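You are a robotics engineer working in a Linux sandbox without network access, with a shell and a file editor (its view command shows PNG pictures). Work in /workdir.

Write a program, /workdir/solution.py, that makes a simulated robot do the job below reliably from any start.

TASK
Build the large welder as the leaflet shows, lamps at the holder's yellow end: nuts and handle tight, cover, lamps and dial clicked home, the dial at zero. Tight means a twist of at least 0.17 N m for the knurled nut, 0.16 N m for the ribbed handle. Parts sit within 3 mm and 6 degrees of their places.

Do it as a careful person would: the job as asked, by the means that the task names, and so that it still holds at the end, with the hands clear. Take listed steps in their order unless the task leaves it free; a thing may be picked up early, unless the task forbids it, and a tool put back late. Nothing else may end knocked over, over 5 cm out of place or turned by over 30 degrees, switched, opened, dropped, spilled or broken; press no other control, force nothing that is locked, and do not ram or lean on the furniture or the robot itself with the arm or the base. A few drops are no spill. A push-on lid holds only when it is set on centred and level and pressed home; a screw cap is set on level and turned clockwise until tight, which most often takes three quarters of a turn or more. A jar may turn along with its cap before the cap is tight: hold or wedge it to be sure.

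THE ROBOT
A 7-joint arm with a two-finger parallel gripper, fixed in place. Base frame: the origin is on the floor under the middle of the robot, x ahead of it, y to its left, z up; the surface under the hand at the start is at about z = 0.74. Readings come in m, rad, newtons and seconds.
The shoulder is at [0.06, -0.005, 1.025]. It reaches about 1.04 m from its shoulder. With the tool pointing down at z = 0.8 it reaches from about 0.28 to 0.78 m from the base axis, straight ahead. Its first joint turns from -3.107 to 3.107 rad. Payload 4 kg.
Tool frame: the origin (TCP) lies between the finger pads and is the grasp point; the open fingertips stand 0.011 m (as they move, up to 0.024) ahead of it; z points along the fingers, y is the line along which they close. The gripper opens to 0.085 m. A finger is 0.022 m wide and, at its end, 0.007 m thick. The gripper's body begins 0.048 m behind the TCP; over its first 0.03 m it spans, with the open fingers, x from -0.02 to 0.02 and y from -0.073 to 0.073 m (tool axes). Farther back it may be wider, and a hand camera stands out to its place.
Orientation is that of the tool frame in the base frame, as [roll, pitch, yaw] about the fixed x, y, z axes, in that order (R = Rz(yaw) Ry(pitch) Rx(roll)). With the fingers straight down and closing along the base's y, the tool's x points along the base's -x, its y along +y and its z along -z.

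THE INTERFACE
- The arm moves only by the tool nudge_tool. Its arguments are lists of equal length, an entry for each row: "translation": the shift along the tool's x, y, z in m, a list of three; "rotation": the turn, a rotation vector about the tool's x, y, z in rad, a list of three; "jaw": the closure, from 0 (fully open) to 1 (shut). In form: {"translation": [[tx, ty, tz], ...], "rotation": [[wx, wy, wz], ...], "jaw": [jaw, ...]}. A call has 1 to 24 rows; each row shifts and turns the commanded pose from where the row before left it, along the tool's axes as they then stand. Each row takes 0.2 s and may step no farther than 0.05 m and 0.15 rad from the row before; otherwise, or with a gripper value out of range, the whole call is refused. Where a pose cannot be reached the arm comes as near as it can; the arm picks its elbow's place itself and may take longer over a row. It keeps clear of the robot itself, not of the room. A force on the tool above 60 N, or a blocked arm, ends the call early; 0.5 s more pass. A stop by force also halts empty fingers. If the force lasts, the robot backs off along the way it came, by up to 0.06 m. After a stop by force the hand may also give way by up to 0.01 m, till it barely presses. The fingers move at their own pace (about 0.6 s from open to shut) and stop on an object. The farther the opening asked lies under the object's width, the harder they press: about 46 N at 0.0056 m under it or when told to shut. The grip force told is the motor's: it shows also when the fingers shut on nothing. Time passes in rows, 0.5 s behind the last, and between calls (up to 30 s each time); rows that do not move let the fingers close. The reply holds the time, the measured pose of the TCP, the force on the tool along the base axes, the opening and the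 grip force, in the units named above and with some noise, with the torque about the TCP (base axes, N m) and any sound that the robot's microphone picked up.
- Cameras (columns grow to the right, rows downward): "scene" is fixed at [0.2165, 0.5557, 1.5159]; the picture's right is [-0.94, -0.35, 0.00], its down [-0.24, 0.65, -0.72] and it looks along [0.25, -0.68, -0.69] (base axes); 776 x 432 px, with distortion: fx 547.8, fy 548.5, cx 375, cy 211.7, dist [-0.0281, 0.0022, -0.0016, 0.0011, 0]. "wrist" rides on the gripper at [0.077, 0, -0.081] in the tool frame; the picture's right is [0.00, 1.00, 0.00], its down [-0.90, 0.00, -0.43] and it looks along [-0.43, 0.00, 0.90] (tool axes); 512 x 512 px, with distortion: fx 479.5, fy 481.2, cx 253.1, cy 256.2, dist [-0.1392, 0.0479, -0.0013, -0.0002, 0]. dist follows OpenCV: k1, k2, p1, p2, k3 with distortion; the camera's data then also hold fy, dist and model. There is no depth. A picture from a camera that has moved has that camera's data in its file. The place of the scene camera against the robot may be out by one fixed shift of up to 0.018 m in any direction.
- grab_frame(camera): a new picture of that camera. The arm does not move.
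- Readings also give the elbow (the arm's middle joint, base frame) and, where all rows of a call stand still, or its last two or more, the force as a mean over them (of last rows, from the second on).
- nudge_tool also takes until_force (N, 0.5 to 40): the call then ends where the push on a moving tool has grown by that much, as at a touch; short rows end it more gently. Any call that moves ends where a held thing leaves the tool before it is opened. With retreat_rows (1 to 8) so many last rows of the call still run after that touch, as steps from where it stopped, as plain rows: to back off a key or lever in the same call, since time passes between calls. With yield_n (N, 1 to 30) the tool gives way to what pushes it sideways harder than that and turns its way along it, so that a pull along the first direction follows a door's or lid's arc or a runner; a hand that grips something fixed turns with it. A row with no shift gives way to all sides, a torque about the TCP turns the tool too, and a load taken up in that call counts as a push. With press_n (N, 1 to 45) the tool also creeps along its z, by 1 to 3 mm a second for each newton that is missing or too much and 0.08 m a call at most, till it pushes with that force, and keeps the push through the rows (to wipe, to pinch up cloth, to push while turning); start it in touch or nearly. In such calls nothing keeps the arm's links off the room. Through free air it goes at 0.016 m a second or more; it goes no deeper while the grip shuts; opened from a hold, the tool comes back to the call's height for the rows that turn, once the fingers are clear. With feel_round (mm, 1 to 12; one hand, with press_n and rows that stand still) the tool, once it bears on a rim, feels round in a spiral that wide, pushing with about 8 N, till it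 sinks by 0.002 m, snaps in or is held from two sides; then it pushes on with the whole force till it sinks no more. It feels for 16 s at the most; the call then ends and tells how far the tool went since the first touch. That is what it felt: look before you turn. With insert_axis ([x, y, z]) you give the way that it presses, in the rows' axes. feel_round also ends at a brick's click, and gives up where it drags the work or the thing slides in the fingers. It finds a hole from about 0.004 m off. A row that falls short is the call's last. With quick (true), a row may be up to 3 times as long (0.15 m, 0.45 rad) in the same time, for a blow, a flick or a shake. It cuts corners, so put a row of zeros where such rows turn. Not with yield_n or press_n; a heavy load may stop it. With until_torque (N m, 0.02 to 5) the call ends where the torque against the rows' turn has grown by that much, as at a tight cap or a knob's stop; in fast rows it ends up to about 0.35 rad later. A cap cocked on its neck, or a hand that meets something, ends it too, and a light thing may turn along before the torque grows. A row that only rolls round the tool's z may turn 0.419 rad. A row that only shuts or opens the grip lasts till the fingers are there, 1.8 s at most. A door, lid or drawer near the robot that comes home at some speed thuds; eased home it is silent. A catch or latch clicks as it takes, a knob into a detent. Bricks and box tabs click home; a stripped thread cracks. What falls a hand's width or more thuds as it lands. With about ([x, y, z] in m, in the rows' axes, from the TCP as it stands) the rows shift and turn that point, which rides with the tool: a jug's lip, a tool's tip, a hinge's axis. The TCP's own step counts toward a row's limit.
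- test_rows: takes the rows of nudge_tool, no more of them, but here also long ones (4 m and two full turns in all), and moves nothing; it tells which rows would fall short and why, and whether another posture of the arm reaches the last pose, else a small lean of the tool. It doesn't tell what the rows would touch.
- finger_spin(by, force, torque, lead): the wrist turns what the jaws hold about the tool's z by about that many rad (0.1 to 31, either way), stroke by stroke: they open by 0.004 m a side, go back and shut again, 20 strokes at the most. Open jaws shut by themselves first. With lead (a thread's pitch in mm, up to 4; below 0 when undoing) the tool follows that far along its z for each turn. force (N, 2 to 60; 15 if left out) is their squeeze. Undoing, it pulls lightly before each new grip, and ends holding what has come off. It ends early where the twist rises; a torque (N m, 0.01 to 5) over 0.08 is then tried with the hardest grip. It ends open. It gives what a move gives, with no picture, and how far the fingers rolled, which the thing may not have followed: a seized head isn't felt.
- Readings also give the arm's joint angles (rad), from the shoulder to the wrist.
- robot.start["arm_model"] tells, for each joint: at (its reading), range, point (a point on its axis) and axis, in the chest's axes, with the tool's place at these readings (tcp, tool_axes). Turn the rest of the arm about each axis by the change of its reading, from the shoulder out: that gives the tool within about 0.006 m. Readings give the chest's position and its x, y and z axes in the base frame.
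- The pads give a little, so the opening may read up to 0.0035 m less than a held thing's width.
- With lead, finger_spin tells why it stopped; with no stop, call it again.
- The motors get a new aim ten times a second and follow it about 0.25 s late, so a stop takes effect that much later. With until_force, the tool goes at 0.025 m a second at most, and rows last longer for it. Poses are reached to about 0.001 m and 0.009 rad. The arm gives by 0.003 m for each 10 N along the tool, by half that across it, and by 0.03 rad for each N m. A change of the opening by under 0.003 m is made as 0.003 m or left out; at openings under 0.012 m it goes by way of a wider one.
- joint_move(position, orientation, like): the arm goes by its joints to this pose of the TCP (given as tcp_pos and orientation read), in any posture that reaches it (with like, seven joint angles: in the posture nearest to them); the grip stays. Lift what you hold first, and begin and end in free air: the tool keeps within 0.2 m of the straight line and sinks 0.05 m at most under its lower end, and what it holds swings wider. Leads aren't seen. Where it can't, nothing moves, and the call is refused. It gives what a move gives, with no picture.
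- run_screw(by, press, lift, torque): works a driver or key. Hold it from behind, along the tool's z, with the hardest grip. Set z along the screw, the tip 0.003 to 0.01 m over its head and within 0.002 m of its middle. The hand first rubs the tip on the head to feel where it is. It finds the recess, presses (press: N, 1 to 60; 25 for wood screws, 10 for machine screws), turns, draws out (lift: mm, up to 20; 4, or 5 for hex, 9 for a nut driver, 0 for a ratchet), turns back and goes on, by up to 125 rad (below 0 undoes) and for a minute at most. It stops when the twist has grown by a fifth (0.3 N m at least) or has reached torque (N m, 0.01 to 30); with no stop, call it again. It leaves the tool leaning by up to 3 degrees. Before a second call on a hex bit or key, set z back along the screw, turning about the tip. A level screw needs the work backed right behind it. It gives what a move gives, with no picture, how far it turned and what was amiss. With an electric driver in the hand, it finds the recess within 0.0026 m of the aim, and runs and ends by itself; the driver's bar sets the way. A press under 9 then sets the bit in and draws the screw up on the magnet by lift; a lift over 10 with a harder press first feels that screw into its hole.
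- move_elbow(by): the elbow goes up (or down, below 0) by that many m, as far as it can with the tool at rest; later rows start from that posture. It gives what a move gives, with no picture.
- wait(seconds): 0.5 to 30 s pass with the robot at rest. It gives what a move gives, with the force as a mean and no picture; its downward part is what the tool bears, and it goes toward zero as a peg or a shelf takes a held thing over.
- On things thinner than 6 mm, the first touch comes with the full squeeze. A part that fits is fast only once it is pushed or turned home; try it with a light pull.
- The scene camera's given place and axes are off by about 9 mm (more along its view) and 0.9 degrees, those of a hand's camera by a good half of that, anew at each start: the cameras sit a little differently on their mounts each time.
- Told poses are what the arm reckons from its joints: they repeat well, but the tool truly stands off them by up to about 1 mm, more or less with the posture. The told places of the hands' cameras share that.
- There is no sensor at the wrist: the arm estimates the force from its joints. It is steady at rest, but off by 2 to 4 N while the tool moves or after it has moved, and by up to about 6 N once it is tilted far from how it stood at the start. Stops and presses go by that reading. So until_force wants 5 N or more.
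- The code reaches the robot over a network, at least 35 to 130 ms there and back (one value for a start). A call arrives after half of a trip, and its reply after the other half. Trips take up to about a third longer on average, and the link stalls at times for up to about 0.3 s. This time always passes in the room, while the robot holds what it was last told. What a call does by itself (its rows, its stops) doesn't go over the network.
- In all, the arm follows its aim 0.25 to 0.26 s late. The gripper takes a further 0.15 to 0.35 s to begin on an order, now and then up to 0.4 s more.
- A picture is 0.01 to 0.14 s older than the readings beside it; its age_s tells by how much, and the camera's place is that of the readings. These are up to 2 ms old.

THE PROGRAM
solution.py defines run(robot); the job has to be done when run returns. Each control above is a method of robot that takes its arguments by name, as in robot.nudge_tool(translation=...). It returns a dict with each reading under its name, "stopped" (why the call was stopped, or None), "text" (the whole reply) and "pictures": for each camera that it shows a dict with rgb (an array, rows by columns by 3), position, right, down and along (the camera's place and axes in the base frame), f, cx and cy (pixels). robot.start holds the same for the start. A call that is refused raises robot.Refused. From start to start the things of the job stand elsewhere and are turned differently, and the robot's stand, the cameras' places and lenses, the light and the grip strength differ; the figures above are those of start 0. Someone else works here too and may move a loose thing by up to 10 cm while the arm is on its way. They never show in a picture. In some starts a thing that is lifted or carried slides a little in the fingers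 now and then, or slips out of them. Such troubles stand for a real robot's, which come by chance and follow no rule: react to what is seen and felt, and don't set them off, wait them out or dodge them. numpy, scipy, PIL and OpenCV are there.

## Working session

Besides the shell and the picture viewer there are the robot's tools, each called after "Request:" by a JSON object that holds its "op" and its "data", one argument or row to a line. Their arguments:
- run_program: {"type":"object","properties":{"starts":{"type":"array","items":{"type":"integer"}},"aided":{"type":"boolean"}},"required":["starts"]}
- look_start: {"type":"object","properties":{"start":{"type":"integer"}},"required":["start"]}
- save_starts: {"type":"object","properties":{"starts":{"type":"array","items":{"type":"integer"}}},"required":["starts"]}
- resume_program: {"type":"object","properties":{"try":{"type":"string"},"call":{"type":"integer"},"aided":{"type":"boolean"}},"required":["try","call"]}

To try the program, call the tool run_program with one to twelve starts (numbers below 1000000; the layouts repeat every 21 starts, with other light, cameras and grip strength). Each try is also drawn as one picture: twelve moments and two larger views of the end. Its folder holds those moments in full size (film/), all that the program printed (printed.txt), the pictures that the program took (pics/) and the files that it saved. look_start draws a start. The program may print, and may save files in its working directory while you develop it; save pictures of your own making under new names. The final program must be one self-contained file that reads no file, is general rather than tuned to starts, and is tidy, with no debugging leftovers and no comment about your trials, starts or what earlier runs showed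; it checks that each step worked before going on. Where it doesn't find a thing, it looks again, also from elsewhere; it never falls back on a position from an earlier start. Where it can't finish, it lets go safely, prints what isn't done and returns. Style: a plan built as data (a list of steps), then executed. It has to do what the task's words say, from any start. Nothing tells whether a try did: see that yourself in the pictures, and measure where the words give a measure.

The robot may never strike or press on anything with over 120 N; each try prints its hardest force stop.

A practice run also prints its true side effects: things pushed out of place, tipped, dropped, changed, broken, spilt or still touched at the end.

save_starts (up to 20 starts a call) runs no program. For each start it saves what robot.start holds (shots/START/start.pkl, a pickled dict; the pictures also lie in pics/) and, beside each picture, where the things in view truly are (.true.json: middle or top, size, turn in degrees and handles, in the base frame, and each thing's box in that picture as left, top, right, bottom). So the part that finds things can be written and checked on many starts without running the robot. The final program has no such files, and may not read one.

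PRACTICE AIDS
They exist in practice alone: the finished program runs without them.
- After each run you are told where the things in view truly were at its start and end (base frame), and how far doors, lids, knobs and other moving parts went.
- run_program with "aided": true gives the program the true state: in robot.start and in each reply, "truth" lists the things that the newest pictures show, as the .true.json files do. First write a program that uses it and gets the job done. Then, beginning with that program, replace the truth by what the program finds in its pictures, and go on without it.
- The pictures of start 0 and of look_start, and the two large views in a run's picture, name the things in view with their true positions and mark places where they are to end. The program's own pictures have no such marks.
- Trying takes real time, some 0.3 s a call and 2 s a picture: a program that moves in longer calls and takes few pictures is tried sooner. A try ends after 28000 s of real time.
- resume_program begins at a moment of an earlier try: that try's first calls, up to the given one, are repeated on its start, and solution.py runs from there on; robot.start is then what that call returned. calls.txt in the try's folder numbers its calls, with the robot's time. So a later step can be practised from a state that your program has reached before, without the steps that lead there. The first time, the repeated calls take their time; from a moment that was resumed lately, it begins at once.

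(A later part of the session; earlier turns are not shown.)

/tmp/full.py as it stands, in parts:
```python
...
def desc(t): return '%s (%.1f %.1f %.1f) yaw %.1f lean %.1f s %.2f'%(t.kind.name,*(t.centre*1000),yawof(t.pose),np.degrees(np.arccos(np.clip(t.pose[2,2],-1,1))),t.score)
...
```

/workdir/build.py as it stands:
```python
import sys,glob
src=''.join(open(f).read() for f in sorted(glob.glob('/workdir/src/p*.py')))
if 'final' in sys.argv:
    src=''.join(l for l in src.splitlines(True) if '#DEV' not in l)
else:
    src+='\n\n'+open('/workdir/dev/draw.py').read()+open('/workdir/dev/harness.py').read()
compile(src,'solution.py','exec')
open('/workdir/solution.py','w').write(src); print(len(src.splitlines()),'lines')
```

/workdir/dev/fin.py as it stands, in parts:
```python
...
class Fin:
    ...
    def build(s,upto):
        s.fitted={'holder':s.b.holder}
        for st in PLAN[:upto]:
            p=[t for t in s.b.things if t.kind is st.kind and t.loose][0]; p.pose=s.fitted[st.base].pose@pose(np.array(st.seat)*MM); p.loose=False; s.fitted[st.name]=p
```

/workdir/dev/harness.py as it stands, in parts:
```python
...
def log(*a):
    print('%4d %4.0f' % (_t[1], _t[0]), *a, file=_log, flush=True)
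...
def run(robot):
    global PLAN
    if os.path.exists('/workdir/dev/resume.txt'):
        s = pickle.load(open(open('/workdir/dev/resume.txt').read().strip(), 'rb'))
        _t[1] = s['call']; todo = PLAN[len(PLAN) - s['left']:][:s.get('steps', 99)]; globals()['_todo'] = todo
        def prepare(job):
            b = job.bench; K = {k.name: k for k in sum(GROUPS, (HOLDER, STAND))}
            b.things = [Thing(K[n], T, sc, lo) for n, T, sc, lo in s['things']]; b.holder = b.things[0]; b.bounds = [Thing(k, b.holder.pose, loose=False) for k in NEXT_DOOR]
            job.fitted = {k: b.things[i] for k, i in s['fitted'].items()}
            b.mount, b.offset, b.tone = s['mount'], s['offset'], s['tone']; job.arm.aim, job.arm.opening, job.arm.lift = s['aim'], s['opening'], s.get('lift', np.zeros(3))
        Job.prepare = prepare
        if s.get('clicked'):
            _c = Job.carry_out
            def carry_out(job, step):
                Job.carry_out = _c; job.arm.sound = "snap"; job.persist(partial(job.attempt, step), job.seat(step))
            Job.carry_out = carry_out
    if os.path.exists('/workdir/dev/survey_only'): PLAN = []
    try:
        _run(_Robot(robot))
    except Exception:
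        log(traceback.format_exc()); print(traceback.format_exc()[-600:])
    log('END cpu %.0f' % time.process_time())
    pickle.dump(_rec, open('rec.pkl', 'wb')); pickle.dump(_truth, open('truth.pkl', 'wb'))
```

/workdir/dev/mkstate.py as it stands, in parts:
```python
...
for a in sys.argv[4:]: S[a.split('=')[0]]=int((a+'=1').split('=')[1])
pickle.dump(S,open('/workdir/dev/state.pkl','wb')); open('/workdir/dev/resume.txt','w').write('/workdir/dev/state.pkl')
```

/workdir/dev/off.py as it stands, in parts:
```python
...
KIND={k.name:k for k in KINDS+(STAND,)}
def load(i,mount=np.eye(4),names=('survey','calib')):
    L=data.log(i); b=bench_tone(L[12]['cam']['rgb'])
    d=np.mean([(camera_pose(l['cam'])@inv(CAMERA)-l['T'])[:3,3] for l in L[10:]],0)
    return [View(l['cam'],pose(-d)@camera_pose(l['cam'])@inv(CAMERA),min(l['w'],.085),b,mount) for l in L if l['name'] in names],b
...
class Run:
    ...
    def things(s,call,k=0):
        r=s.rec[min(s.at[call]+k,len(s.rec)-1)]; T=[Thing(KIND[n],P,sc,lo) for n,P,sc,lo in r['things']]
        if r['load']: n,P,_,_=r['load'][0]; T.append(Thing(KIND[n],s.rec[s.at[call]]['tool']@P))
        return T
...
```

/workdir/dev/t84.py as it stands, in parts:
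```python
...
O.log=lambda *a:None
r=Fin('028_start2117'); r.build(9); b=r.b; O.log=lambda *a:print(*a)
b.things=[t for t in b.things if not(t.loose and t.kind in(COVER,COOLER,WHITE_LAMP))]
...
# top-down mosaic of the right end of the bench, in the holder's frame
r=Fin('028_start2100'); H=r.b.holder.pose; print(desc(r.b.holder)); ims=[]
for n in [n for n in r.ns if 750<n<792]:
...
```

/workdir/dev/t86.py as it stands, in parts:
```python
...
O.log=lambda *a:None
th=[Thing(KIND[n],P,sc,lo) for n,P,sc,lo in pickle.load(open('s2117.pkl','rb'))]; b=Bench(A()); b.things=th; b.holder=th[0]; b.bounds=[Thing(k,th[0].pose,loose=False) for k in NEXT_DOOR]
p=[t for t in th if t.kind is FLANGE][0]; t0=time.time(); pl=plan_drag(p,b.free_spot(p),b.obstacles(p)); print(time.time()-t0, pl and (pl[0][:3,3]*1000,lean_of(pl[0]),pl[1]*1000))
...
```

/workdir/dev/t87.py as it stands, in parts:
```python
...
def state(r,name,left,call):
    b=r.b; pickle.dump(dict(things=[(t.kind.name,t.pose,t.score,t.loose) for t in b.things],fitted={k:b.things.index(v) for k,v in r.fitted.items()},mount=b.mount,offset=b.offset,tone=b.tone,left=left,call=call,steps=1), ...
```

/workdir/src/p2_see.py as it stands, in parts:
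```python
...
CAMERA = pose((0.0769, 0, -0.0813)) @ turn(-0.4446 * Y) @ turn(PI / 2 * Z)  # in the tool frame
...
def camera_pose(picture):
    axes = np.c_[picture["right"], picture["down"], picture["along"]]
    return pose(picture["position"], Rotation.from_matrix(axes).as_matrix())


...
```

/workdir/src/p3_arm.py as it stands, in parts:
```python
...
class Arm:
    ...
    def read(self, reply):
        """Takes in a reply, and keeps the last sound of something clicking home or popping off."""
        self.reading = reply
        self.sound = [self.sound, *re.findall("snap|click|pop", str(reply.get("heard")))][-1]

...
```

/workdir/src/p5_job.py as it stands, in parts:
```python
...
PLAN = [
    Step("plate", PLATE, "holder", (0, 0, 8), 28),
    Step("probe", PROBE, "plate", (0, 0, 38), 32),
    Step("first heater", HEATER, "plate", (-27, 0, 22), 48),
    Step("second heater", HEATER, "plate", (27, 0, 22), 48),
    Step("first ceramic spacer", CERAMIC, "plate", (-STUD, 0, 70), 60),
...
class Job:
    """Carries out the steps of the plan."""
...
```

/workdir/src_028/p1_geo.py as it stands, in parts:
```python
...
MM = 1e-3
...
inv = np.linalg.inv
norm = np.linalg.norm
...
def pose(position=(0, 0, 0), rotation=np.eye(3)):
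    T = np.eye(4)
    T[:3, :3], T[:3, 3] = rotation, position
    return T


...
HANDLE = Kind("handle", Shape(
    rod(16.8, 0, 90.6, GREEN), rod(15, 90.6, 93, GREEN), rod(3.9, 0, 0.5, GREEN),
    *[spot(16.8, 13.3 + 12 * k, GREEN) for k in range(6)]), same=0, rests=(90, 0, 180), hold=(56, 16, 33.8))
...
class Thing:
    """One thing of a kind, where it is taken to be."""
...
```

```bash
cd /workdir && cat src/p1_geo.py
```

```text
"""Builds the large pipe welder as its leaflet shows.

Every part is a small model of boxes and rods. The hand camera is calibrated against the
holder and the fingers, the parts are found and measured by fitting their models to its
pictures, and PLAN is then carried out step by step, each step being checked.
"""
import itertools
import re
from dataclasses import dataclass
from functools import cached_property, lru_cache, partial

import cv2
import numpy as np
from scipy.optimize import least_squares
from scipy.spatial.transform import Rotation

MM = 1e-3
PI = np.pi
TABLE = 0.74
X, Y, Z = np.eye(3)
inv = np.linalg.inv
norm = np.linalg.norm


# ---------------------------------------------------------------- poses

def pose(position=(0, 0, 0), rotation=np.eye(3)):
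    T = np.eye(4)
    T[:3, :3], T[:3, 3] = rotation, position
    return T


def turn(vector):
    return pose(rotation=cv2.Rodrigues(np.array(vector, float))[0])


def rotvec(T):
    return Rotation.from_matrix(T[:3, :3]).as_rotvec()


def place(T, points):
    return np.asarray(points) @ T[:3, :3].T + T[:3, 3]


def twisted(T, twist, centre):
    """T shifted by twist[:3] and turned about centre by twist[3:]."""
    return pose(centre + twist[:3]) @ turn(twist[3:]) @ pose(-centre) @ T


def apart(A, B):
    """Distance and angle between two poses."""
    return norm(A[:3, 3] - B[:3, 3]), norm(rotvec(inv(A) @ B))


def wrap(angle):
    return (angle + PI) % (2 * PI) - PI


def heading(vector):
    return np.arctan2(vector[1], vector[0])


def outward(angle):
    return np.array([np.cos(angle), np.sin(angle), 0.0])


def spread(low, high, step):
    """Middles of the equal pieces, none longer than step, that fill an interval."""
    count = max(1, int(np.ceil((high - low) / step)))
    return low + (np.arange(count) + 0.5) * (high - low) / count


def grid(*axes):
    return np.stack(np.meshgrid(*axes, indexing="ij"), -1).reshape(-1, len(axes))


# ---------------------------------------------------------------- shapes

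(BENCH, BLUE, GOLD, GREEN, RED, BLACK, WHITE, GREY, WOOD, SHINY, HOLE, PAPER, GLEAM, STEEL) = COLOURS = range(14)


def box(x0, x1, y0, y1, z0, z1, colour):
    return x0, x1, y0, y1, z0, z1, False, colour


def slab(x, y, z0, z1, colour):
    return box(-x, x, -y, y, z0, z1, colour)


def rod(radius, z0, z1, colour, x=0.0, y=0.0):
    return x - radius, x + radius, y - radius, y + radius, z0, z1, True, colour


def spot(radius, z, colour=HOLE, x=0.0, y=0.0):
    """A hole or a round mark in a top face."""
    return rod(radius, z - 0.5, z, colour, x, y)


def patch(x0, x1, y0, y1, z, colour=HOLE):
    """A slot or a straight mark in a top face."""
    return box(x0, x1, y0, y1, z - 0.5, z, colour)


def pocket(x0, x1, y):
    """The walls round a pocket of the flange."""
    w, z = 1.5, (7.8, 11.5, BLACK)
    return (box(x0 - w, x0, -y - w, y + w, *z), box(x1, x1 + w, -y - w, y + w, *z),
            box(x0 - w, x1 + w, y, y + w, *z), box(x0 - w, x1 + w, -y - w, -y, *z))


class Shape:
    """Boxes and upright rods, given in mm. Where faces coincide, the later solid shows."""

    def __init__(self, *solids):
        table = np.array(solids, float)
        self.low, self.high = table[:, 0:6:2] * MM, table[:, 1:6:2] * MM
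        self.middle, self.half = (self.high + self.low) / 2, (self.high - self.low) / 2
        self.round, self.colour = table[:, 6] > 0, table[:, 7].astype(int)
        self.corners = grid(*zip(self.low.min(0), self.high.max(0)))
        self.centre = self.corners.mean(0)
        self.radius = norm(self.corners[0] - self.centre)
        self.spacing = np.clip(self.radius / 20, 1.0 * MM, 8 * MM)

    @cached_property
    def rims(self):
        """Points on the edges that don't depend on the point of view, with their tangents."""
        return [np.vstack(column) for column in zip(*self._rims())]

    def _rims(self):
        for middle, half, is_round in zip(self.middle, self.half, self.round):
            if is_round:
                angles = spread(0, 2 * PI, min(0.5, self.spacing / half[0]))
                ring = np.c_[np.cos(angles), np.sin(angles), 0 * angles]
                for side in (-1, 1):
                    yield middle + (ring + side * Z) * half, np.cross(Z, ring)
                continue
            for axis in np.flatnonzero(half > 1.2 * MM):
                steps = [[-h, h] for h in half]
                steps[axis] = spread(0.8 * MM - half[axis], half[axis] - 0.8 * MM, self.spacing)
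                points = middle + grid(*steps)
                yield points, np.tile(np.eye(3)[axis], (len(points), 1))

    @cached_property
    def wires(self):
        """Points that cage the shape, close enough together for finding collisions."""
        points = [np.zeros((0, 3))]
        for middle, half, is_round in zip(self.middle, self.half, self.round):
            lines = [np.linspace(-h, h, 2 + int(h / max(2 * MM, self.radius / 40))) for h in half]
            if is_round:
                ring = np.array([outward(a) for a in spread(0, 2 * PI, 0.53)]) * half
                points += [middle + ring + z * Z for z in lines[2]]
                continue
            for axis in range(3):
                points.append(middle + grid(*(lines[k] if k == axis else (-half[k], half[k]) for k in range(3))))
        return np.vstack(points)

    def edges(self, eye):
        """Points on the edges and outlines as seen from eye, with their tangents."""
        points, tangents = [self.rims[0]], [self.rims[1]]
        for index in np.flatnonzero(self.round & (self.half[:, 2] > 1.2 * MM)):
            middle, (radius, _, reach) = self.middle[index], self.half[index]
            sight = (eye - middle)[:2]
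            if norm(sight) > 1.5 * radius:
                heights = spread(0.8 * MM - reach, reach - 0.8 * MM, self.spacing)
                for side in (-1, 1):
                    angle = heading(sight) + side * np.arccos(radius / norm(sight))
                    points.append(middle + radius * outward(angle) + np.outer(heights, Z))
                    tangents.append(np.tile(Z, (len(heights), 1)))
        return np.vstack(points), np.vstack(tangents)

    def cast(self, origin, rays, shrink=0.0):
        """How far each ray goes to the first solid (inf where it misses), and which that is."""
        half = np.maximum(self.half - shrink, 1e-6)
        start = ((origin[..., None, :] - self.middle) / half).T.astype(np.float32)
        start = start.reshape(3, len(half), -1)
        way = (rays[:, None, :] / half).T.astype(np.float32) + np.float32(1e-9)
        centre, width = -start / way, abs(1 / way)
        if self.round.any():
            (sx, sy), (wx, wy) = start[:2, self.round], way[:2, self.round]
            square = wx * wx + wy * wy
            centre[:2, self.round] = -(sx * wx + sy * wy) / square
            width[:2, self.round] = np.sqrt(np.maximum(square - (sx * wy - sy * wx) ** 2, 0)) / square
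        enter, leave = (centre - width).max(0), (centre + width).min(0)
        enter = np.where((enter < leave) & (leave > 0), enter, np.inf)
        enter *= 1 - 2e-5 * np.arange(len(half), dtype=np.float32)[:, None]
        return enter.min(0), enter.argmin(0)

    def distance(self, points):
        """Distance of points from the shape (below zero inside)."""
        offset = abs(points[:, None, :] - self.middle)
        offset[:, self.round, 0] = norm(offset[:, self.round, :2], axis=2)
        offset[:, self.round, 1] = 0
        offset -= self.half
        return (norm(np.maximum(offset, 0), axis=2) + np.minimum(offset.max(2), 0)).min(1)


SIDES = (-1, 1)
STUD = 56.0


@dataclass(eq=False)
class Kind:
    """A kind of thing. Its frame has the origin under its middle, z up as it is fitted and
    x away from the holder's yellow end."""
    name: str
    shape: Shape
    count: int = 1
    same: int = 1       # turns about z in which it is the same; 0 for a round thing
    alike: int = 1      # turns about z in which it looks much the same
    rests: tuple = (0,)  # leans about y, in degrees, in which it stands or lies unless it has fallen
    ends: int = 1       # 2 where it looks the same upside down
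    echoes: tuple = ()  # shifts (mm) by which a fit may be out and still look fair
    hold: tuple = ()    # mm: height of the gripping point, how far the tips may pass it, widths across y and x


def lamp(name, colour):
    return Kind(name, Shape(rod(4.15, 0, 9.1, BLACK), rod(7.8, 9.1, 11.9, SHINY), rod(7.6, 9.1, 22.7, colour),
                            rod(5, 22.7, 24, colour)), same=0, rests=(90, 0, 180), hold=(18, 6, 15.6))


def tube(name, radius, height, bore, colour, hold):
    return Kind(name, Shape(rod(radius, 0, height, colour), spot(bore, height, SHINY), rod(bore, 0, 0.5, SHINY)),
                count=2, same=0, ends=2, hold=(*hold, 2 * radius))


HOLDER = Kind("holder", Shape(
    slab(97.9, 33.8, 0, 5.6, BLUE), box(-67.8, 78.1, -19.9, 19.9, 5.6, 35.9, BLUE),
    box(-78.1, -67.8, -19.9, 19.9, 5.6, 35.9, GOLD), patch(-67.3, 67.3, -10.8, 10.8, 35.9, BLUE),
    *[rod(5.4, 5.6, 8.8, SHINY, 88 * i, 21.9 * j) for i in SIDES for j in SIDES]), alike=2)
LEAFLET = Kind("leaflet", Shape(box(0, 3, -210, 210, 0, 297, PAPER)), rests=(30,),
               echoes=tuple(5 * k * Y for k in range(-6, 7)))
STAND = Kind("leaflet's stand", Shape(box(3, 192, -213, 213, 0, 3, PAPER)))
RACK = Kind("rack", Shape(
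    slab(114.8, 18, 0, 23.7, WOOD), *[spot(r, 23.7, HOLE, 48 * i - 96) for i, r in enumerate((6.7, 6.7, 4.7, 5.2, 5.2))]),
    alike=2)
PLATE = Kind("heating plate", Shape(
    slab(65.9, 10.05, 0, 69.9, GREY), spot(4.35, 69.9), *[spot(6.4, 69.9, HOLE, 27 * i) for i in SIDES],
    *[rod(r, low, high, SHINY, STUD * i) for r, low, high in ((2.9, 69.9, 109.8), (2.9, 109.8, 128.5), (2, 128.5, 129.6))
      for i in SIDES]), same=2, echoes=tuple(4.5 * k * Y for k in (-2, -1, 1, 2)), hold=(64, 16, 20))
PROBE = Kind("temperature probe", Shape(
    rod(3.7, 0, 31.8, GOLD), rod(6, 31.8, 47, RED), rod(1.8, 47, 50.2, GOLD)), same=0, hold=(42, 8, 12.2))
HEATER = Kind("cartridge heater", Shape(
    rod(5.8, 0, 47.8, SHINY), rod(8.2, 47.8, 63.1, WHITE), rod(1.75, 63.1, 66.3, GOLD)),
    count=2, same=0, hold=(58, 8, 16.4))
CERAMIC = tube("ceramic spacer", 9, 23.4, 3.4, WHITE, hold=(18, 12))
SHIELD = Kind("heat shield", Shape(
    slab(69.9, 23.9, 13.6, 14.8, GREY), *[box(-69.9, 69.9, 23.3 * j - 0.6, 23.3 * j + 0.6, 0, 13.6, SHINY) for j in SIDES],
    patch(-35.8, 35.8, -4.8, 4.8, 14.8), *[spot(3.6, 14.8, HOLE, STUD * i) for i in SIDES]),
    same=2, hold=(11, 8, 48))
SPACER = tube("short spacer", 8.7, 13.8, 4.2, BLACK, hold=(10, 7))
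FLANGE = Kind("mounting flange", Shape(
    slab(75, 28.85, 0, 7.8, BLACK), *[spot(3.85, 7.8, HOLE, STUD * i) for i in SIDES],
    *pocket(-40.9, -12.9, 12), *pocket(-8, 42, 16.55),
    *[box(67 * i - 2.8, 67 * i + 2.8, 21.9 * j - 2.8, 21.9 * j + 2.8, 7.8, 14.7, BLACK) for i in SIDES for j in SIDES]),
    alike=2, hold=(6, 5, 58))
NUT = tube("knurled nut", 10.9, 12, 3.4, GOLD, hold=(9, 5.5))
THERMOSTAT = Kind("thermostat", Shape(
    slab(12.8, 11, 0, 15.4, BLACK), slab(14.4, 11.4, 15.4, 16.2, STEEL), rod(2.6, 16.2, 38, SHINY),
    rod(4.85, 16.2, 18.1, SHINY), patch(-11.5, 11.5, -9.7, -7.3, 16.2, STEEL),
    *[box(12.8, 16.4, 6.1 * j - 2.4, 6.1 * j + 2.4, 5.6, 6.6, GOLD) for j in SIDES]),
    alike=4, echoes=tuple(3 * side * axis for side in SIDES for axis in (X, Y)), hold=(14, 7, 23, 29.5))
COOLER = Kind("cooler", Shape(
    box(-23.6, 16.5, -15.5, 15.5, 0, 13.5, SHINY), box(-23.6, 16.5, -15.5, 15.5, 13.5, 14.2, GREY),
    box(16.5, 22.5, -4.2, 4.2, 0, 12.9, SHINY), *[box(x, x + 1.4, -15.5, 15.5, 0, 13.5, SHINY) for x in (18.3, 22.5)],
    *[patch(x, x + 1.4, -15.5, 15.5, 13.5, GLEAM) for x in (18.3, 22.5)]),
    alike=4, echoes=tuple(3.5 * k * X for k in (-2, -1, 1, 2)), hold=(11, 4.5, 31, 48))
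COVER = Kind("cover", Shape(
    slab(74.8, 28.9, 0, 28, GREEN), spot(11, 28, WHITE, -59, -14), spot(11, 28, RED, -59, 14),
    *[spot(r, 28, colour, -59, 14 * j) for r, colour in ((6.75, GREEN), (4.5, HOLE)) for j in SIDES],
    spot(4.8, 28, HOLE, -26.9), rod(3.9, 28, 39.3, SHINY, 24)), alike=2, hold=(20, 13, 58))
DIAL = Kind("dial", Shape(rod(12.8, 0, 14.9, BLACK), rod(12.05, 14.9, 16, BLACK), patch(-1.4, 1.4, -12.6, -0.7, 16.3, WHITE)),
            alike=24, hold=(12, 9, 25.6))
WHITE_LAMP, RED_LAMP = lamp("white lamp", WHITE), lamp("red lamp", RED)
HANDLE = Kind("handle", Shape(
    rod(16.8, 0, 90.6, GREEN), rod(15, 90.6, 93, GREEN), rod(3.9, 0, 0.5, GREEN),
    *[spot(16.8, 13.3 + 12 * k, GREEN) for k in range(6)]), same=0, rests=(90, 0, 180), hold=(56, 16, 33.8))

# The order of looking for things: a small one could be taken for a piece of a larger one.
GROUPS = ((LEAFLET, RACK), (COVER, PLATE, FLANGE, SHIELD, HANDLE), (COOLER, THERMOSTAT, HEATER, PROBE),
          (DIAL, NUT, SPACER, CERAMIC, RED_LAMP, WHITE_LAMP))


@dataclass(eq=False)
class Thing:
    """One thing of a kind, where it is taken to be."""
    kind: Kind
    pose: np.ndarray
    score: float = 0.0
    loose: bool = True

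    @property
    def shape(self):
        return self.kind.shape

    @property
    def centre(self):
        return place(self.pose, self.shape.centre)

    @property
    def fallen(self):
        return all(abs(np.arccos(np.clip(self.pose[2, 2], -1, 1)) - np.radians(lean)) > 0.12 for lean in self.kind.rests)

    def lies_at(self, T):
        error = inv(self.pose) @ T
        return norm(error[:3, 3]) < 0.02 and error[2, 2] > 0.99 and (self.kind.same == 0 or error[0, 0] > 0.99)

    def turn_over(self):
        self.pose = self.pose @ twisted(np.eye(4), np.r_[0, 0, 0, PI * X], self.shape.centre)

    def cast(self, origin, rays, shrink=0.0):
        return self.shape.cast(place(inv(self.pose), origin), rays @ self.pose[:3, :3], shrink)

    def distance(self, points):
        return self.shape.distance(place(inv(self.pose), points))


def resting(kind, fallen=False, floor=TABLE):
    """The poses in which a kind rests, its centre over the origin: as usual, or on any face."""
    attitudes = [turn(np.radians(lean) * Y) for lean in kind.rests]
    if fallen:
        sides = [turn(PI / 2 * Y) @ turn(PI / 2 * k * Z) for k in range(4 // (kind.same or 4))]
        attitudes = [np.eye(4), *sides] + [turn(PI * Y)] * (kind.ends == 1)
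    return [pose(place(T, kind.shape.centre) * [-1, -1, 0] + (floor - place(T, kind.shape.corners)[:, 2].min()) * Z) @ T
            for T in attitudes]


def gap(one, other, enough):
    """The distance between two things, or enough where they are farther apart than that."""
    for a, b in ((one, other), (other, one)):
        if a.distance([b.centre])[0] > b.shape.radius + enough:
            return enough
    for a, b in ((one, other), (other, one)):
        points = place(inv(a.pose) @ b.pose, b.shape.wires)
        points = points[((points > a.shape.corners[0] - enough) & (points < a.shape.corners[-1] + enough)).all(1)]
        if len(points):
            enough = min(enough, a.shape.distance(points).min())
    return enough


def tip_ahead(width):
    """How far the fingertips stand ahead of the TCP at this opening."""
    return np.sqrt(0.05685 ** 2 - (width / 2 - 0.0053) ** 2) - 0.0323


# Boxes of a finger: x, y outward from its gripping face, z from its tip.
PADS = (-10.4, 11, 1.7, 6.85, -37, -2.9), (-10.4, 0, 0, 1.7, -37, -4.5), (-6, 6, 0, 1.7, -12, 0)
SHADE = (-12, 12, -0.7, 8, -39, 0.7), (-9, 9, 7, 17, -40, -6), (-15, 15, 3, 60, -62, -36)
BULK = ((-11, 11, 0, 7, -38, -3), (-9.7, 9.7, 0, 7, -4, -1.2), (-7.5, 7.5, 0, 7, -2, 0),
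        (-8, 8, 7, 15, -38, -6), (-14, 14, 3, 24, -50, -30), (-20, 20, 3, 38, -70, -44))
PALM = Kind("palm", Shape(slab(20, 73, -85, -48, BLACK), rod(46, -150, -78, BLACK),
                          box(35, 100, -47, 47, -140, -70, BLACK), box(-63, -40, -28, 28, -125, -88, BLACK)))
WRIST = Kind("wrist", Shape(rod(48, -350, -150, WHITE)))


@lru_cache(200)
def jaws(width, boxes):
    """Both fingers in the tool frame."""
    tip, inner = tip_ahead(width) / MM, width / 2 / MM
    return Kind("fingers", Shape(*[
        box(x0, x1, *sorted((side * (inner + y0), side * (inner + y1))), tip + z0, tip + z1, BLACK)
        for x0, x1, y0, y1, z0, z1 in boxes for side in SIDES]))
```

```bash
cd /workdir && cat src/p2_see.py
```

```text
# ---------------------------------------------------------------- pictures

CAMERA = pose((0.0769, 0, -0.0813)) @ turn(-0.4446 * Y) @ turn(PI / 2 * Z)  # in the tool frame
SIZE, FOCAL = 544, 480.0
LENS = np.array([[FOCAL, 0, (SIZE - 1) / 2], [0, FOCAL, (SIZE - 1) / 2], [0, 0, 1]])

# Colours as (brightness, red less green, blue less green) in logarithms, relative to the
# bench top: label, mean, spread, weight.
PALETTE = (
    (BENCH, (-0.1, 0.0, 0.0), (0.2, 0.012, 0.02), 10),
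    (BENCH, (-0.55, 0.005, -0.01), (0.2, 0.02, 0.035), 2),
    (BLUE, (-0.85, -0.5, 0.95), (0.35, 0.18, 0.2), 2),
    (GOLD, (-0.35, 0.14, -0.65), (0.35, 0.06, 0.25), 1),
    (GREEN, (-0.85, -1.7, -0.72), (0.35, 0.7, 0.18), 2),
    (RED, (-0.65, 1.15, 0.27), (0.3, 0.35, 0.1), 1),
    (BLACK, (-0.78, -0.1, 0.22), (0.22, 0.022, 0.04), 1),
    (BLACK, (-1.55, -0.02, 0.07), (0.35, 0.06, 0.09), 2),
    (WHITE, (0.4, -0.075, 0.135), (0.13, 0.016, 0.024), 0.5),
    (WHITE, (-0.08, -0.042, 0.088), (0.2, 0.018, 0.03), 0.5),
    (GREY, (0.2, -0.11, 0.21), (0.26, 0.02, 0.026), 1),
    (WOOD, (-0.27, 0.13, -0.11), (0.14, 0.025, 0.035), 0.5),
    (WOOD, (-1.0, 0.16, -0.12), (0.25, 0.035, 0.045), 0.5),
)

# How well a pixel's label (column) suits a model's colour (row).
SUITS = np.eye(len(COLOURS), dtype=np.float32)
SUITS[WHITE, [GREY, BENCH]] = 0.5, 0.3
SUITS[GREY, WHITE] = 0.7
SUITS[GLEAM, [GREY, WHITE]] = 1
SUITS[STEEL, [GREY, WHITE, BLACK]] = 1, 0.8, 0.6
SUITS[SHINY, [GREY, WHITE, BLACK, BENCH, GOLD]] = 1, 1, 0.8, 0.7, 0.5
SUITS[HOLE, [BLACK, BENCH, WOOD]] = 1, 0.5, 0.5
SUITS[PAPER, [WHITE, GREY, BLACK, BLUE, GREEN, RED, GOLD]] = 1, 1, 0.6, 0.6, 0.6, 0.6, 0.6


def tones(rgb):
    light = np.log(cv2.GaussianBlur(rgb.astype(np.float32), (0, 0), 0.7) + 8)
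    return cv2.transform(light, np.array([[1 / 3, 1 / 3, 1 / 3], [1, -1, 0], [0, -1, 1]]))


def bench_tone(rgb):
    """The colour of the bench top, which fills most of a picture of the work."""
    tone = tones(rgb)[::4, ::4].reshape(-1, 3)
    tan = (tone[:, 0] > 4) & (abs(tone[:, 1] - 0.14) < 0.16) & (abs(tone[:, 2] + 0.25) < 0.18)
    return np.median(tone[tan] if tan.any() else tone, axis=0)


def classify(rgb, bench):
    tone = cv2.split(tones(rgb) - bench)
    best = np.full(rgb.shape[:2], np.inf, np.float32)
    labels = np.zeros(rgb.shape[:2], np.uint8)
    for label, mean, width, weight in PALETTE:
        misfit = sum(np.square((t - m) / w) for t, m, w in zip(tone, mean, width))
        cost = (misfit + 6) * float(np.prod(width) / weight) ** 0.22
        labels[cost < best] = label
        best = np.minimum(best, cost)
    return labels


def camera_pose(picture):
    axes = np.c_[picture["right"], picture["down"], picture["along"]]
    return pose(picture["position"], Rotation.from_matrix(axes).as_matrix())


def lens_of(picture):
    matrix = [[picture["f"], 0, picture["cx"]], [0, picture.get("fy", picture["f"]), picture["cy"]], [0, 0, 1]]
    return np.array(matrix, float), np.array(picture.get("dist", [0] * 5), float)


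class View:
    """A picture of the hand camera with its distortion taken out."""

    def __init__(self, picture, tool, width, bench, mount):
        maps = cv2.initUndistortRectifyMap(*lens_of(picture), None, LENS, (SIZE, SIZE), cv2.CV_32FC1)
        rows, columns = picture["rgb"].shape[:2]
        self.rgb = cv2.remap(picture["rgb"], *maps, cv2.INTER_CUBIC, borderMode=cv2.BORDER_REPLICATE)
        self.inside = (maps[0] > 2) & (maps[0] < columns - 3) & (maps[1] > 2) & (maps[1] < rows - 3)
        self.labels = classify(self.rgb, bench)
        self.tool, self.width, self.told = tool, width, tool @ CAMERA
        self.fingers = Thing(jaws(width, PADS), tool)
        self.remount(mount)

    def remount(self, mount):
        self.pose = self.told @ mount
        self.eye = self.pose[:3, 3]
        self.open = self.inside.copy()
        hand = Thing(jaws(self.width, SHADE), self.tool)
        for low, high in zip(hand.shape.low, hand.shape.high):
            outline = cv2.convexHull(np.rint(self.project(place(hand.pose, grid(*zip(low, high))))).astype(np.int32))
            cv2.fillConvexPoly(self.open.view(np.uint8), outline, 0)
        self.free = self.open.copy()

    def project(self, points):
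        local = (points - self.eye) @ self.pose[:3, :3]
        return FOCAL * local[..., :2] / np.maximum(local[..., 2:], 0.01) + LENS[:2, 2]

    def rays(self, pixels):
        return np.c_[(pixels - LENS[:2, 2]) / FOCAL, np.ones(len(pixels))] @ self.pose[:3, :3].T

    def shows(self, points, mask=None):
        pixels = np.rint(self.project(points)).astype(int)
        u, v = np.clip(pixels, 0, SIZE - 1).T
        return (self.open if mask is None else mask)[v, u] & (pixels[:, 0] == u) & (pixels[:, 1] == v)

    def draw(self, thing, others=(), cells=48):
        """The thing's colours on a window of the picture (-1 beside it, -2 where others show
        there, -3 where they hide it), and that window."""
        outline = self.project(place(thing.pose, thing.shape.corners))
        low, high = np.clip(outline.min(0), 0, SIZE), np.clip(outline.max(0), 0, SIZE)
        step = max(1, round(np.sqrt(np.prod(high - low)) / cells))
        low, high = np.clip([low - 3 * step - 3, high + 3 * step + 3], 0, SIZE).astype(int)
        columns, rows = (np.arange(a, b, step) for a, b in zip(low, high))
        rays = self.rays(grid(rows, columns)[:, ::-1])
        depth, solid = thing.cast(self.eye, rays)
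        colours = np.where(depth < np.inf, thing.shape.colour[solid], -1)
        for other in others:
            colours = np.where(other.cast(self.eye, rays)[0] < depth, -2 - (depth < np.inf), colours)
        return colours.reshape(len(rows), len(columns)), np.s_[low[1]:high[1]:step, low[0]:high[0]:step]

    def disregard_grey(self, point, way):
        """Counts what is colourless as bare bench, where it shows to the right of a line on the bench."""
        across = np.cross(way, point - self.eye) @ self.pose[:3, :3]
        offsets = np.arange(SIZE) - LENS[0, 2]
        beyond = across[0] * offsets + across[1] * offsets[:, None] + across[2] * FOCAL < 0
        self.labels[beyond & np.isin(self.labels, (GREY, WHITE, BLACK))] = BENCH

    def explain(self, thing):
        """Takes the pixels that a known thing accounts for out of further searches."""
        colours, (rows, columns) = self.draw(thing, cells=110)
        window = np.s_[rows.start:rows.stop, columns.start:columns.stop]
        labels = self.labels[window]
        for colour in np.unique(colours[colours >= 0]):
            area = cv2.resize(np.uint8(colours == colour), None, fx=rows.step, fy=rows.step,
                              interpolation=cv2.INTER_NEAREST)
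            area = cv2.dilate(area, np.ones((rows.step + 4,) * 2, np.uint8))[:labels.shape[0], :labels.shape[1]]
            self.free[window] &= ~((area > 0) & (SUITS[colour, labels] > 0) & (labels != BENCH))


# ---------------------------------------------------------------- fitting models to pictures

LEAST_SCORE = 0.3


def edge_terms(thing, view, blur, others=()):
    """Matches the thing's visible edges with the picture's, within about blur pixels. Gives
    the edge points, pixels moved per metre moved, offsets in pixels and weights."""
    eye = place(inv(thing.pose), view.eye)
    points, tangents = thing.shape.edges(eye)
    world = place(thing.pose, points)
    keep = np.flatnonzero(view.shows(world, view.inside if thing is view.fingers else None))
    for cover in (thing, *others):
        if len(keep):
            keep = keep[cover.cast(view.eye, world[keep] - view.eye, 0.15 * MM)[0] > 0.999]
    if not len(keep):
        return np.zeros((0, 3)), np.zeros((0, 3)), np.zeros(0), np.zeros(0)
    world, sight = world[keep], world[keep] - view.eye
    across = np.cross(sight, tangents[keep] @ thing.pose[:3, :3].T)
    normal = across @ view.pose[:3, :2]
    length = norm(normal, axis=1, keepdims=True) + 1e-9
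    slopes = FOCAL * across / length / (sight @ view.pose[:3, 2:3])
    steps = np.arange(-2.5 * blur - 1.5, 2.5 * blur + 1.6, 0.5)
    probes = np.float32(view.project(world)[:, None] + (normal / length)[:, None] * steps[:, None])
    profile = np.float32(cv2.remap(view.rgb, probes[..., 0], probes[..., 1], cv2.INTER_CUBIC))
    contrast = norm(profile[:, 3:] - profile[:, :-3], axis=2) / ((profile[:, 3:] + profile[:, :-3]).mean(2) + 60)
    before, here, after = contrast[:, :-2], contrast[:, 1:-1], contrast[:, 2:]
    peak = (here > before) & (here >= after)
    offsets = steps[1:-4] + 0.75 + 0.25 * (after - before) / np.where(peak, 2 * here - before - after, 1)
    votes = peak * here ** 2 / (here ** 2 + 0.07 ** 2) * np.exp(-0.5 * (offsets / blur) ** 2)
    total = votes.sum(1)
    weights = total / (total + 0.15) * np.minimum(1, 3 * length[:, 0] / norm(sight, axis=1))
    return world, slopes, (votes * offsets).sum(1) / (total + 1e-9), weights


def jacobian(points, slopes, centre):
    return np.c_[slopes, np.cross(points - centre, slopes)]


def slide(thing, rise=0.0):
    """Freedom of a thing at rest: likely twists (rows), in the base frame."""
    spins = thing.kind.same != 0 or abs(thing.pose[2, 2]) < 0.9
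    tips = 0.06 * thing.fallen
    return np.diag([0.01, 0.01, max(rise, tips / 30), tips, tips, 0.2 * spins])


def fit(thing, views, freedom=None, others=(), blurs=(4, 3, 2, 1.5, 1, 0.8, 0.8)):
    """A copy of the thing, moved within its freedom till its edges lie on those seen."""
    freedom = slide(thing) if freedom is None else freedom
    moved, amounts = Thing(thing.kind, thing.pose), np.zeros(len(freedom))
    for blur in blurs:
        stiffness, pull = np.eye(len(freedom)), -amounts
        for view in views:
            points, slopes, offsets, weights = edge_terms(moved, view, blur, others)
            J = jacobian(points, slopes, moved.centre) @ freedom.T
            stiffness = stiffness + (J.T * weights) @ J / blur ** 2
            pull = pull + J.T @ (weights * offsets) / blur ** 2
        amounts = amounts + np.linalg.solve(stiffness, pull) * (1.4 if blur > 1 else 1)
        moved.pose = twisted(thing.pose, amounts @ freedom, thing.centre)
    return moved


def edge_score(thing, views, others=()):
    """The share of the thing's visible edges that the pictures bear out."""
    weights = np.concatenate([edge_terms(thing, view, 0.8, others)[3] for view in views])
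    return weights.sum() / (len(weights) + 5)


def colour_score(thing, views, others=()):
    """How well the thing's colours fill its outline, and how far they end there."""
    (counts, hits), margin, spill, total = np.zeros((2, len(COLOURS))), 1.0, 0.0, 1.0
    for view in views:
        colours, window = view.draw(thing, others)
        labels, free, within = view.labels[window], view.free[window], colours >= 0
        if not within.any():
            continue
        total += ((within + 0.5 * (colours == -3)) * view.open[window]).sum()
        counts += np.bincount(colours[within & free], minlength=len(COLOURS))
        hits += np.bincount(colours[within & free], SUITS[colours, labels][within & free], len(COLOURS))
        near, far = (cv2.dilate(np.uint8(within), np.ones((k, k), np.uint8)) > 0 for k in (3, 7))
        margin += (far & ~near & view.open[window]).sum()
        spill += (far & ~near & free & (colours == -1) & (labels != BENCH)).sum()
    weights = np.sqrt(counts) * np.where(np.isin(COLOURS, (SHINY, HOLE)), 0.4, 1)
    filled = (weights * hits / (counts + 1e-9)).sum() / (weights.sum() + 1e-9)
    return filled * (1 - 0.8 * spill / margin) * min(1, 2.5 * counts.sum() / total)


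def rate(thing, views, others=()):
    """Scores a pose by colours and edges. On its side or end the shield mirrors the bench, so its edges have to do."""
    least = 0.75 * (thing.kind is SHIELD and abs(thing.pose[2, 2]) < 0.5)
    thing.score = 1.15 * max(least, colour_score(thing, views, others)) * edge_score(thing, views, others) if views else 0.0
    return thing


def merit(thing, views, others=()):
    """The score, with a bonus for yellow where the model has brass: that tells two ends apart."""
    yellows = [np.zeros(10)]
    for view in views * (GOLD in thing.shape.colour and thing.kind.alike > 1):
        colours, window = view.draw(thing, others, cells=200)
        yellows.append(np.log(view.rgb[window][(colours == GOLD) & view.open[window]] + 8.0) @ (0.5, 0.5, -1) - 0.32)
    return rate(thing, views, others).score + np.clip(np.concatenate(yellows), -0.1, 0.5).mean()


def best_views(thing, views, most=4):
    """The views that show most of the thing, and largest."""
    probes = place(thing.pose, (thing.shape.corners + 2 * thing.shape.centre) / 3)
    worth = [view.shows(probes).mean() ** 2 / norm(view.eye - thing.centre) for view in views]
    return [views[i] for i in np.argsort(worth)[::-1][:most] if worth[i] > 0.3 * max(worth)]


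def plan_view(thing):
    """Sample points of a thing at the origin as seen from above, with colours and weights;
    those just outside it expect bare bench."""
    reach = place(thing.pose, thing.shape.corners)[:, :2].max(0)
    step = np.clip(np.sqrt(np.prod(reach)) / 4, 2 * MM, 10 * MM)
    inner = np.vstack([grid(*(spread(-r, r, step) for r in reach)), place(thing.pose, thing.shape.middle[0])[:2]])
    outer = grid(*(spread(-r - 1.2 * step, r + 1.2 * step, step) for r in reach))
    flat = np.vstack([inner, outer])
    depth, solid = thing.cast(np.c_[flat, np.full(len(flat), 2.0)], np.tile(-Z, (len(flat), 1)))
    hit = depth < np.inf
    top = np.flatnonzero(hit[:len(inner)])
    gaps = norm(flat[:, None] - flat[top], axis=2)
    rim = np.flatnonzero(~hit & (gaps.min(1) > 0.9 * step) & (gaps.min(1) < 1.9 * step))[::2]
    heights = 2.0 - depth[np.r_[top, top[gaps[rim].argmin(1)]]]
    colours = np.r_[thing.shape.colour[solid[top]], np.full(len(rim), BENCH)]
    weights = np.r_[np.full(len(top), 0.62 / len(top)), np.full(len(rim), 0.38 / len(rim))]
    return np.c_[flat[np.r_[top, rim]], heights], colours, weights


def scan(kind, rest, views, low, high, most):
    """The likeliest poses of a kind that rests in this way, its centre between two corners."""
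    points, colours, weights = plan_view(Thing(kind, rest))
    cell = max(2 * MM, kind.shape.radius / 40)
    rim = int(kind.shape.radius * 1.5 / cell) + 4
    columns, rows = np.ceil((high - low)[:2] / cell).astype(int)
    size = (columns + 2 * rim, rows + 2 * rim)
    codes = [np.where(view.free, view.labels, len(SUITS) + np.uint8(~view.open)) for view in views]
    layers = {}

    def layer(colour, level):
        if (colour, level) not in layers:
            x, y = low[:2] - rim * cell
            plane = np.array([[cell, 0, x], [0, cell, y], [0, 0, level * 2 * cell], [0, 0, 1]])
            neutral = 1.0 if colour == BENCH else 0.33
            votes = np.uint8(100 * np.c_[np.r_[SUITS[colour], 0.2 * neutral, 0], [1] * len(SUITS) + [0.2, 0]])
            sums = np.zeros((size[1], size[0], 2), np.float32)
            for view, code in zip(views, codes):
                seen = cv2.warpPerspective(code, LENS @ (inv(view.pose) @ plane)[:3], size, borderValue=len(votes) - 1,
                                           flags=cv2.INTER_NEAREST | cv2.WARP_INVERSE_MAP)
                sums += cv2.LUT(cv2.merge([seen, seen]), np.resize(votes, (256, 1, 2)))
            layers[colour, level] = (sums[..., 0] + 30 * neutral) / (sums[..., 1] + 30)
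        return layers[colour, level]

    period = 2 * PI if abs(rest[2, 2]) < 0.9 else 2 * PI / (kind.same or np.inf)
    best, best_yaw = np.zeros((2, rows, columns), np.float32)
    for yaw in spread(0, period, np.clip(2.2 * cell / kind.shape.radius, 0.05, 0.4)):
        total = np.zeros_like(best)
        shifts = np.rint(place(turn(yaw * Z), points)[:, :2] / cell).astype(int) + rim
        for (i, j), height, colour, weight in zip(shifts, points[:, 2], colours, weights):
            cv2.scaleAdd(layer(colour, round(height / 2 / cell))[j:j + rows, i:i + columns], weight, total, total)
        best_yaw[total > best] = yaw
        best = np.maximum(best, total)
    found = []
    while len(found) < most and best.max() > 0.5:
        j, i = np.unravel_index(best.argmax(), best.shape)
        found.append(Thing(kind, pose((low[0] + i * cell, low[1] + j * cell, 0)) @ turn(best_yaw[j, i] * Z) @ rest, best[j, i]))
        cv2.circle(best, (int(i), int(j)), int(0.5 * kind.shape.radius / cell), 0, -1)
    return found


def floors(kind, low, high, known, fallen):
    """Heights at which a kind may rest between two corners, each with the corners of its area."""
    levels = [(TABLE + rise, low, high) for rise in ((0, 0.012) if kind.shape.radius < 0.035 else (0,))]
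    for thing in known * fallen:
        corners = place(thing.pose, thing.shape.corners)
        area = np.maximum(low, corners.min(0)), np.minimum(high, corners.max(0))
        if thing.pose[2, 2] > 0.99 and thing.shape.radius > 0.06 and min((area[1] - area[0])[:2]) > 0.005:
            widest = np.argsort(-thing.shape.half[:, :2].prod(1))[:1 + (thing.kind is HOLDER)]
            levels += [(thing.pose[2, 3] + top, *area) for top in thing.shape.high[widest, 2]]
    return levels


def search(kinds, views, low, high, known, fallen, least, options=()):
    """Finds one thing for each entry of kinds, with its centre between two corners. The best
    match is taken first and its pixels are then no longer free for the others."""
    options, spares = list(options), 2 + fallen * int(14 * norm(high - low))
    for kind in dict.fromkeys(kinds):
        guesses = [guess for floor, *area in floors(kind, low, high, known, fallen) for rest in resting(kind, fallen, floor)
                   for guess in scan(kind, rest, views, *area, kinds.count(kind) + 1 + spares * (floor == TABLE))]
        for guess in guesses:
            guess.score = colour_score(guess, best_views(guess, views, 2), beside(guess, known, 0.02))
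        for guess in sorted(guesses, key=lambda guess: fallen * oddness(guess, known) - guess.score)[:8 + 8 * fallen]:
            if guess.score > 0.15:
                seen = settle(guess, views, beside(guess, known))
                options += [seen] * all(not sunk(seen, other) for other in known if other.kind is not RACK)
    wanted, found = list(kinds), []
    while options:
        best = max(options, key=lambda option: option.score - oddness(option, known))
        if best.score < least:
            break
        found.append(best)
        wanted.remove(best.kind)
        for view in views:
            view.explain(best)
        options = [option for option in options if option.kind in wanted and not overlap(option, best)]
        for option in beside(best, options, 0.04):
            rate(option, best_views(option, views), beside(option, known + found))
    return found


def beside(thing, things, gap=0.08):
    return [other for other in things if other is not thing and other.distance([thing.centre])[0] < thing.shape.radius + gap]


def floats(thing, others):
    return headroom([thing]) > 0.004 and all(other.cast(thing.centre, -Z[None])[0][0] == np.inf for other in others)


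def oddness(thing, others):
    """By how much this pose has to fit better than a usual one. A plain underside fits almost anything."""
    overturned, buried = thing.pose[2, 2] < -0.9, headroom([thing]) < -0.005
    return 0.08 * floats(thing, others) + thing.fallen * (0.08 + 0.07 * overturned + 0.15 * buried)


def sunk(thing, other):
    """Whether the other one is in the way of the thing's core, or of the plumb line through it."""
    half, core = thing.centre[2] - TABLE - headroom([thing]), 0.5 * min(thing.shape.corners[-1] - thing.shape.centre)
    return (other.distance([thing.centre])[0] < core
            or other.cast(thing.centre + (half - 0.001) * Z, -Z[None])[0][0] < 2 * half - 0.006)


def overlap(one, other):
    return min(one.distance([other.centre])[0], other.distance([one.centre])[0]) < 0


def variants(thing):
    """The poses that could be taken for this one: turned about z, or end for end."""
    kind, lying = thing.kind, abs(thing.pose[2, 2]) < 0.5
    axis, turns = (Z, 2) if lying else (Y, 2) if 180 in kind.rests else (Z, min(kind.alike, 2 if thing.fallen else 24))
    return [Thing(kind, twisted(thing.pose, np.r_[0, 0, 0, axis * 2 * PI * k / turns], thing.centre)) for k in range(turns)]


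def settle(thing, views, others=(), rise=0.0005):
    """The best fit among a rough pose and its variants."""
    views = best_views(thing, views)
    freedom = slide(thing, 0.004 if len(views) > 1 and thing.shape.radius < 0.035 else rise)
    options = variants(thing)
    if len(options) > 4:
        options = variants(fit(thing, views, freedom, others))
        options = sorted(options, key=lambda option: -colour_score(option, views))[:2]
    worth = partial(merit, views=views, others=others)
    options = sorted((fit(option, views, freedom, others) for option in options), key=worth)[-2:]
    guesses = [option.pose @ pose(shift * MM) for option in options for shift in thing.kind.echoes]
    if thing.fallen and options[-1].score > 0.4:
        guesses += [pose(height * Z) @ options[-1].pose for height in (0.005, 0.01)]
    echoes = [fit(Thing(thing.kind, guess), views, freedom, others) for guess in guesses]
    return max(options + echoes, key=worth) if echoes else options[-1]


LOOSE = np.diag([0.02] * 3 + [0.05] * 3)
LEEWAY = np.r_[0.006, 0.006, 0.01, [0.012] * 3, 0.02, 0.02, 0.001, 1e-4, 1e-4, 0.1]


def corrected(holder, errors):
    """The camera's mount and the holder, given six errors of each."""
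    mount = twisted(np.eye(4), errors[:6], np.zeros(3))
    return mount, Thing(HOLDER, twisted(holder.pose, errors[6:], holder.centre), loose=False)


def rough_errors(holder, views):
    """A first guess of those errors, from the holder as each view has it."""
    seen = []
    for view in views:
        for guess in scan(HOLDER, *resting(HOLDER), [view], holder.centre - 0.05, holder.centre + 0.05, 1):
            own = rate(fit(settle(guess, [view]), [view], LOOSE, blurs=(4, 4, 3, 3, 2, 2, 1, 1)), [view])
            if own.score > 0.5:
                seen.append((view, view.project(place(own.pose, own.shape.corners))))

    def misfit(errors):
        mount, moved = corrected(holder, errors)
        local = [place(inv(view.told @ mount) @ moved.pose, moved.shape.corners) for view, _ in seen]
        offsets = [FOCAL * p[:, :2] / p[:, 2:] + LENS[:2, 2] - pixels for p, (_, pixels) in zip(local, seen)]
        return np.r_[np.ravel(offsets), errors / LEEWAY]

    return least_squares(misfit, np.zeros(12), x_scale=LEEWAY, loss="soft_l1").x


def fine_errors(holder, views, errors):
    """Improves the errors by the edges of holder and fingers; also gives how well these then agree."""
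    for blur in (4, 4, 3, 3, 2, 2, 1.5, 1.5, 1, 1, 0.8, 0.8, 0.8):
        mount, moved = corrected(holder, errors)
        stiffness, pull, agreement = np.diag(LEEWAY ** -2.0), -errors / LEEWAY ** 2, 0.0
        for view in views:
            view.remount(mount)
            for thing in (moved, view.fingers):
                points, slopes, offsets, weights = edge_terms(thing, view, blur)
                camera = -jacobian(place(inv(view.pose), points), slopes @ view.pose[:3, :3], 0)
                J = np.c_[camera, (thing is moved) * jacobian(points, slopes, holder.centre)]
                stiffness = stiffness + (J.T * weights) @ J / blur ** 2
                pull = pull + J.T @ (weights * offsets) / blur ** 2
                agreement += weights.sum()
        errors = errors + np.linalg.solve(stiffness, pull) * (1.4 if blur > 1 else 1)
    return errors, agreement


def calibrate(holder, views):
    """Fits the camera's place on the hand and the holder's on the bench together. The fingers
    have several edges side by side, so that is tried with the camera swung a little to each side."""
    best = fine_errors(holder, views, rough_errors(holder, views))
    for reach in (0.004, 0.0025, 0.0015):
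        for x, y, z in reach * np.vstack([np.eye(3), -np.eye(3)]):
            other = fine_errors(holder, views, best[0] + np.r_[x, y, z / 2, y / 0.3, -x / 0.3, [0] * 7])
            other[1] > best[1] + 20 and log("calib", round(best[1]), round(other[1]))  #DEV
            best = max(best, other, key=lambda option: option[1])
    return corrected(holder, best[0])
```

```bash
cd /workdir/dev && export OMP_NUM_THREADS=1 OPENBLAS_NUM_THREADS=1 && python3 - <<'E'
s=open('harness.py').read()
if "s.get('fin')" not in s:
    s=s.replace("""        Job.prepare = prepare
""","""            if s.get('fin'):
                a = job.arm; a.lift = (camera_pose(a.reading['pictures']['wrist']) @ inv(CAMERA))[:3, 3] - a.reading['tcp_pos'] - b.offset
                a.aim = a.tool; log('lift', a.lift * 1000)
        Job.prepare = prepare
""")
    open('harness.py','w').write(s)
E
cat > mkfin.py <<'E'
from fin import *
O.log=lambda *a:None
which=sys.argv[1]
if which=='2117':
    r=Fin('028_start2117'); b=r.b; call,left,steps=376,10,1
    b.things=[Thing(KIND[n],P,sc,lo) for n,P,sc,lo in pickle.load(open('s2117.pkl','rb'))]; b.holder=b.things[0]
    fitted={'holder':0}
    for st in PLAN[:9]:
        seat=b.things[fitted[st.base]].pose@pose(np.array(st.seat)*MM)
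        fitted[st.name]=min([i for i,t in enumerate(b.things) if t.kind is st.kind and not t.loose],key=lambda i:norm(b.things[i].pose[:3,3]-seat[:3,3]))
else:
    r=Fin('028_start2100'); r.build(18); b=r.b; call,left,steps=693,1,1
    fitted={k:b.things.index(v) for k,v in r.fitted.items()}
    [t for t in b.things if t.kind is HANDLE][0].score=0
for t in b.things: print(desc(t),t.loose)
pickle.dump(dict(things=[(t.kind.name,t.pose,t.score,t.loose) for t in b.things],fitted=fitted,mount=b.mount,offset=b.offset,tone=b.tone,left=left,steps=steps,call=call,aim=np.eye(4),opening=.07,fin=1),open('state.pkl','wb'))
open('resume.txt','w').write('/workdir/dev/state.pkl')
E
python3 mkfin.py 2117; cd ..; python3 build.py; sed -n '685,700p' runs/028_start2100/calls.txt; cat runs/028_start2100/printed.txt; tail -3 runs/028_start2100/calls.txt
```

```text
holder (599.6 -189.2 757.9) yaw -90.0 lean 0.0 s 0.00 False
rack (724.7 10.7 751.8) yaw -90.0 lean 0.0 s 0.81 False
leaflet (892.7 -179.2 872.8) yaw -4.2 lean 30.0 s 0.78 False
leaflet's stand (914.6 -180.8 746.5) yaw -4.2 lean 0.0 s 0.00 False
mounting flange (667.4 -186.2 747.5) yaw -96.4 lean 179.8 s 0.93 True
handle (757.9 -573.2 756.2) yaw -16.8 lean 90.0 s 0.92 True
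heat shield (599.6 -189.2 836.4) yaw -90.0 lean 0.0 s 0.81 False
heating plate (599.6 -189.2 812.8) yaw -90.0 lean 0.0 s 0.78 False
cartridge heater (599.6 -162.2 803.1) yaw -90.0 lean 0.0 s 0.75 False
temperature probe (599.6 -189.2 811.1) yaw -90.0 lean 0.0 s 0.68 False
cartridge heater (599.6 -216.2 803.2) yaw -90.0 lean 0.0 s 0.68 False
thermostat (369.2 -287.4 759.0) yaw 130.0 lean 0.0 s 0.66 True
knurled nut (590.8 -555.2 746.0) yaw 0.0 lean 0.0 s 0.89 True
knurled nut (583.6 -470.7 746.0) yaw 0.0 lean 0.0 s 0.87 True
short spacer (599.6 -133.2 850.9) yaw -90.0 lean 0.0 s 0.80 False
ceramic spacer (599.6 -133.2 829.7) yaw -90.0 lean 0.0 s 0.79 False
dial (877.5 -441.0 748.1) yaw -6.0 lean 0.0 s 0.77 True
red lamp (724.6 -37.4 765.9) yaw 0.0 lean 0.0 s 0.77 True
short spacer (599.6 -245.2 850.9) yaw -90.0 lean 0.0 s 0.74 False
ceramic spacer (599.6 -245.2 829.7) yaw -90.0 lean 0.0 s 0.74 False
2163 lines
685 1538.7 s grab_frame
686 1539.8 s nudge_tool
687 1542.0 s nudge_tool
688 1543.8 s nudge_tool
689 1543.9 s grab_frame
690 1545.7 s nudge_tool
691 1549.7 s nudge_tool
692 1552.3 s nudge_tool
693 1554.9 s wait
694 1557.6 s nudge_tool
695 1557.7 s grab_frame
696 1559.9 s nudge_tool
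697 1560.8 s nudge_tool
698 1560.8 s grab_frame
699 1563.6 s nudge_tool
700 1563.7 s grab_frame
Trying again: the cooler slipped out of the fingers.
Trying again: the handle slipped out of the fingers.
Trying again: no handle is to be seen.
Trying again: no handle is to be seen.
Trying again: no handle is to be seen.
Stopped: no handle is to be seen. Not done: handle.
844 1708.1 s nudge_tool
845 1708.2 s grab_frame
846 1714.8 s nudge_tool
```

```bash
cd /workdir/dev && export OMP_NUM_THREADS=1 OPENBLAS_NUM_THREADS=1 && sed -i "s/    fitted={'holder':0}/    fitted={'holder':0}; b.things.append(Thing(COOLER,pose((.3,.3,.74)),0))/" mkfin.py && python3 mkfin.py 2117 >/dev/null; cat resume.txt
```

```text
/workdir/dev/state.pkl
```

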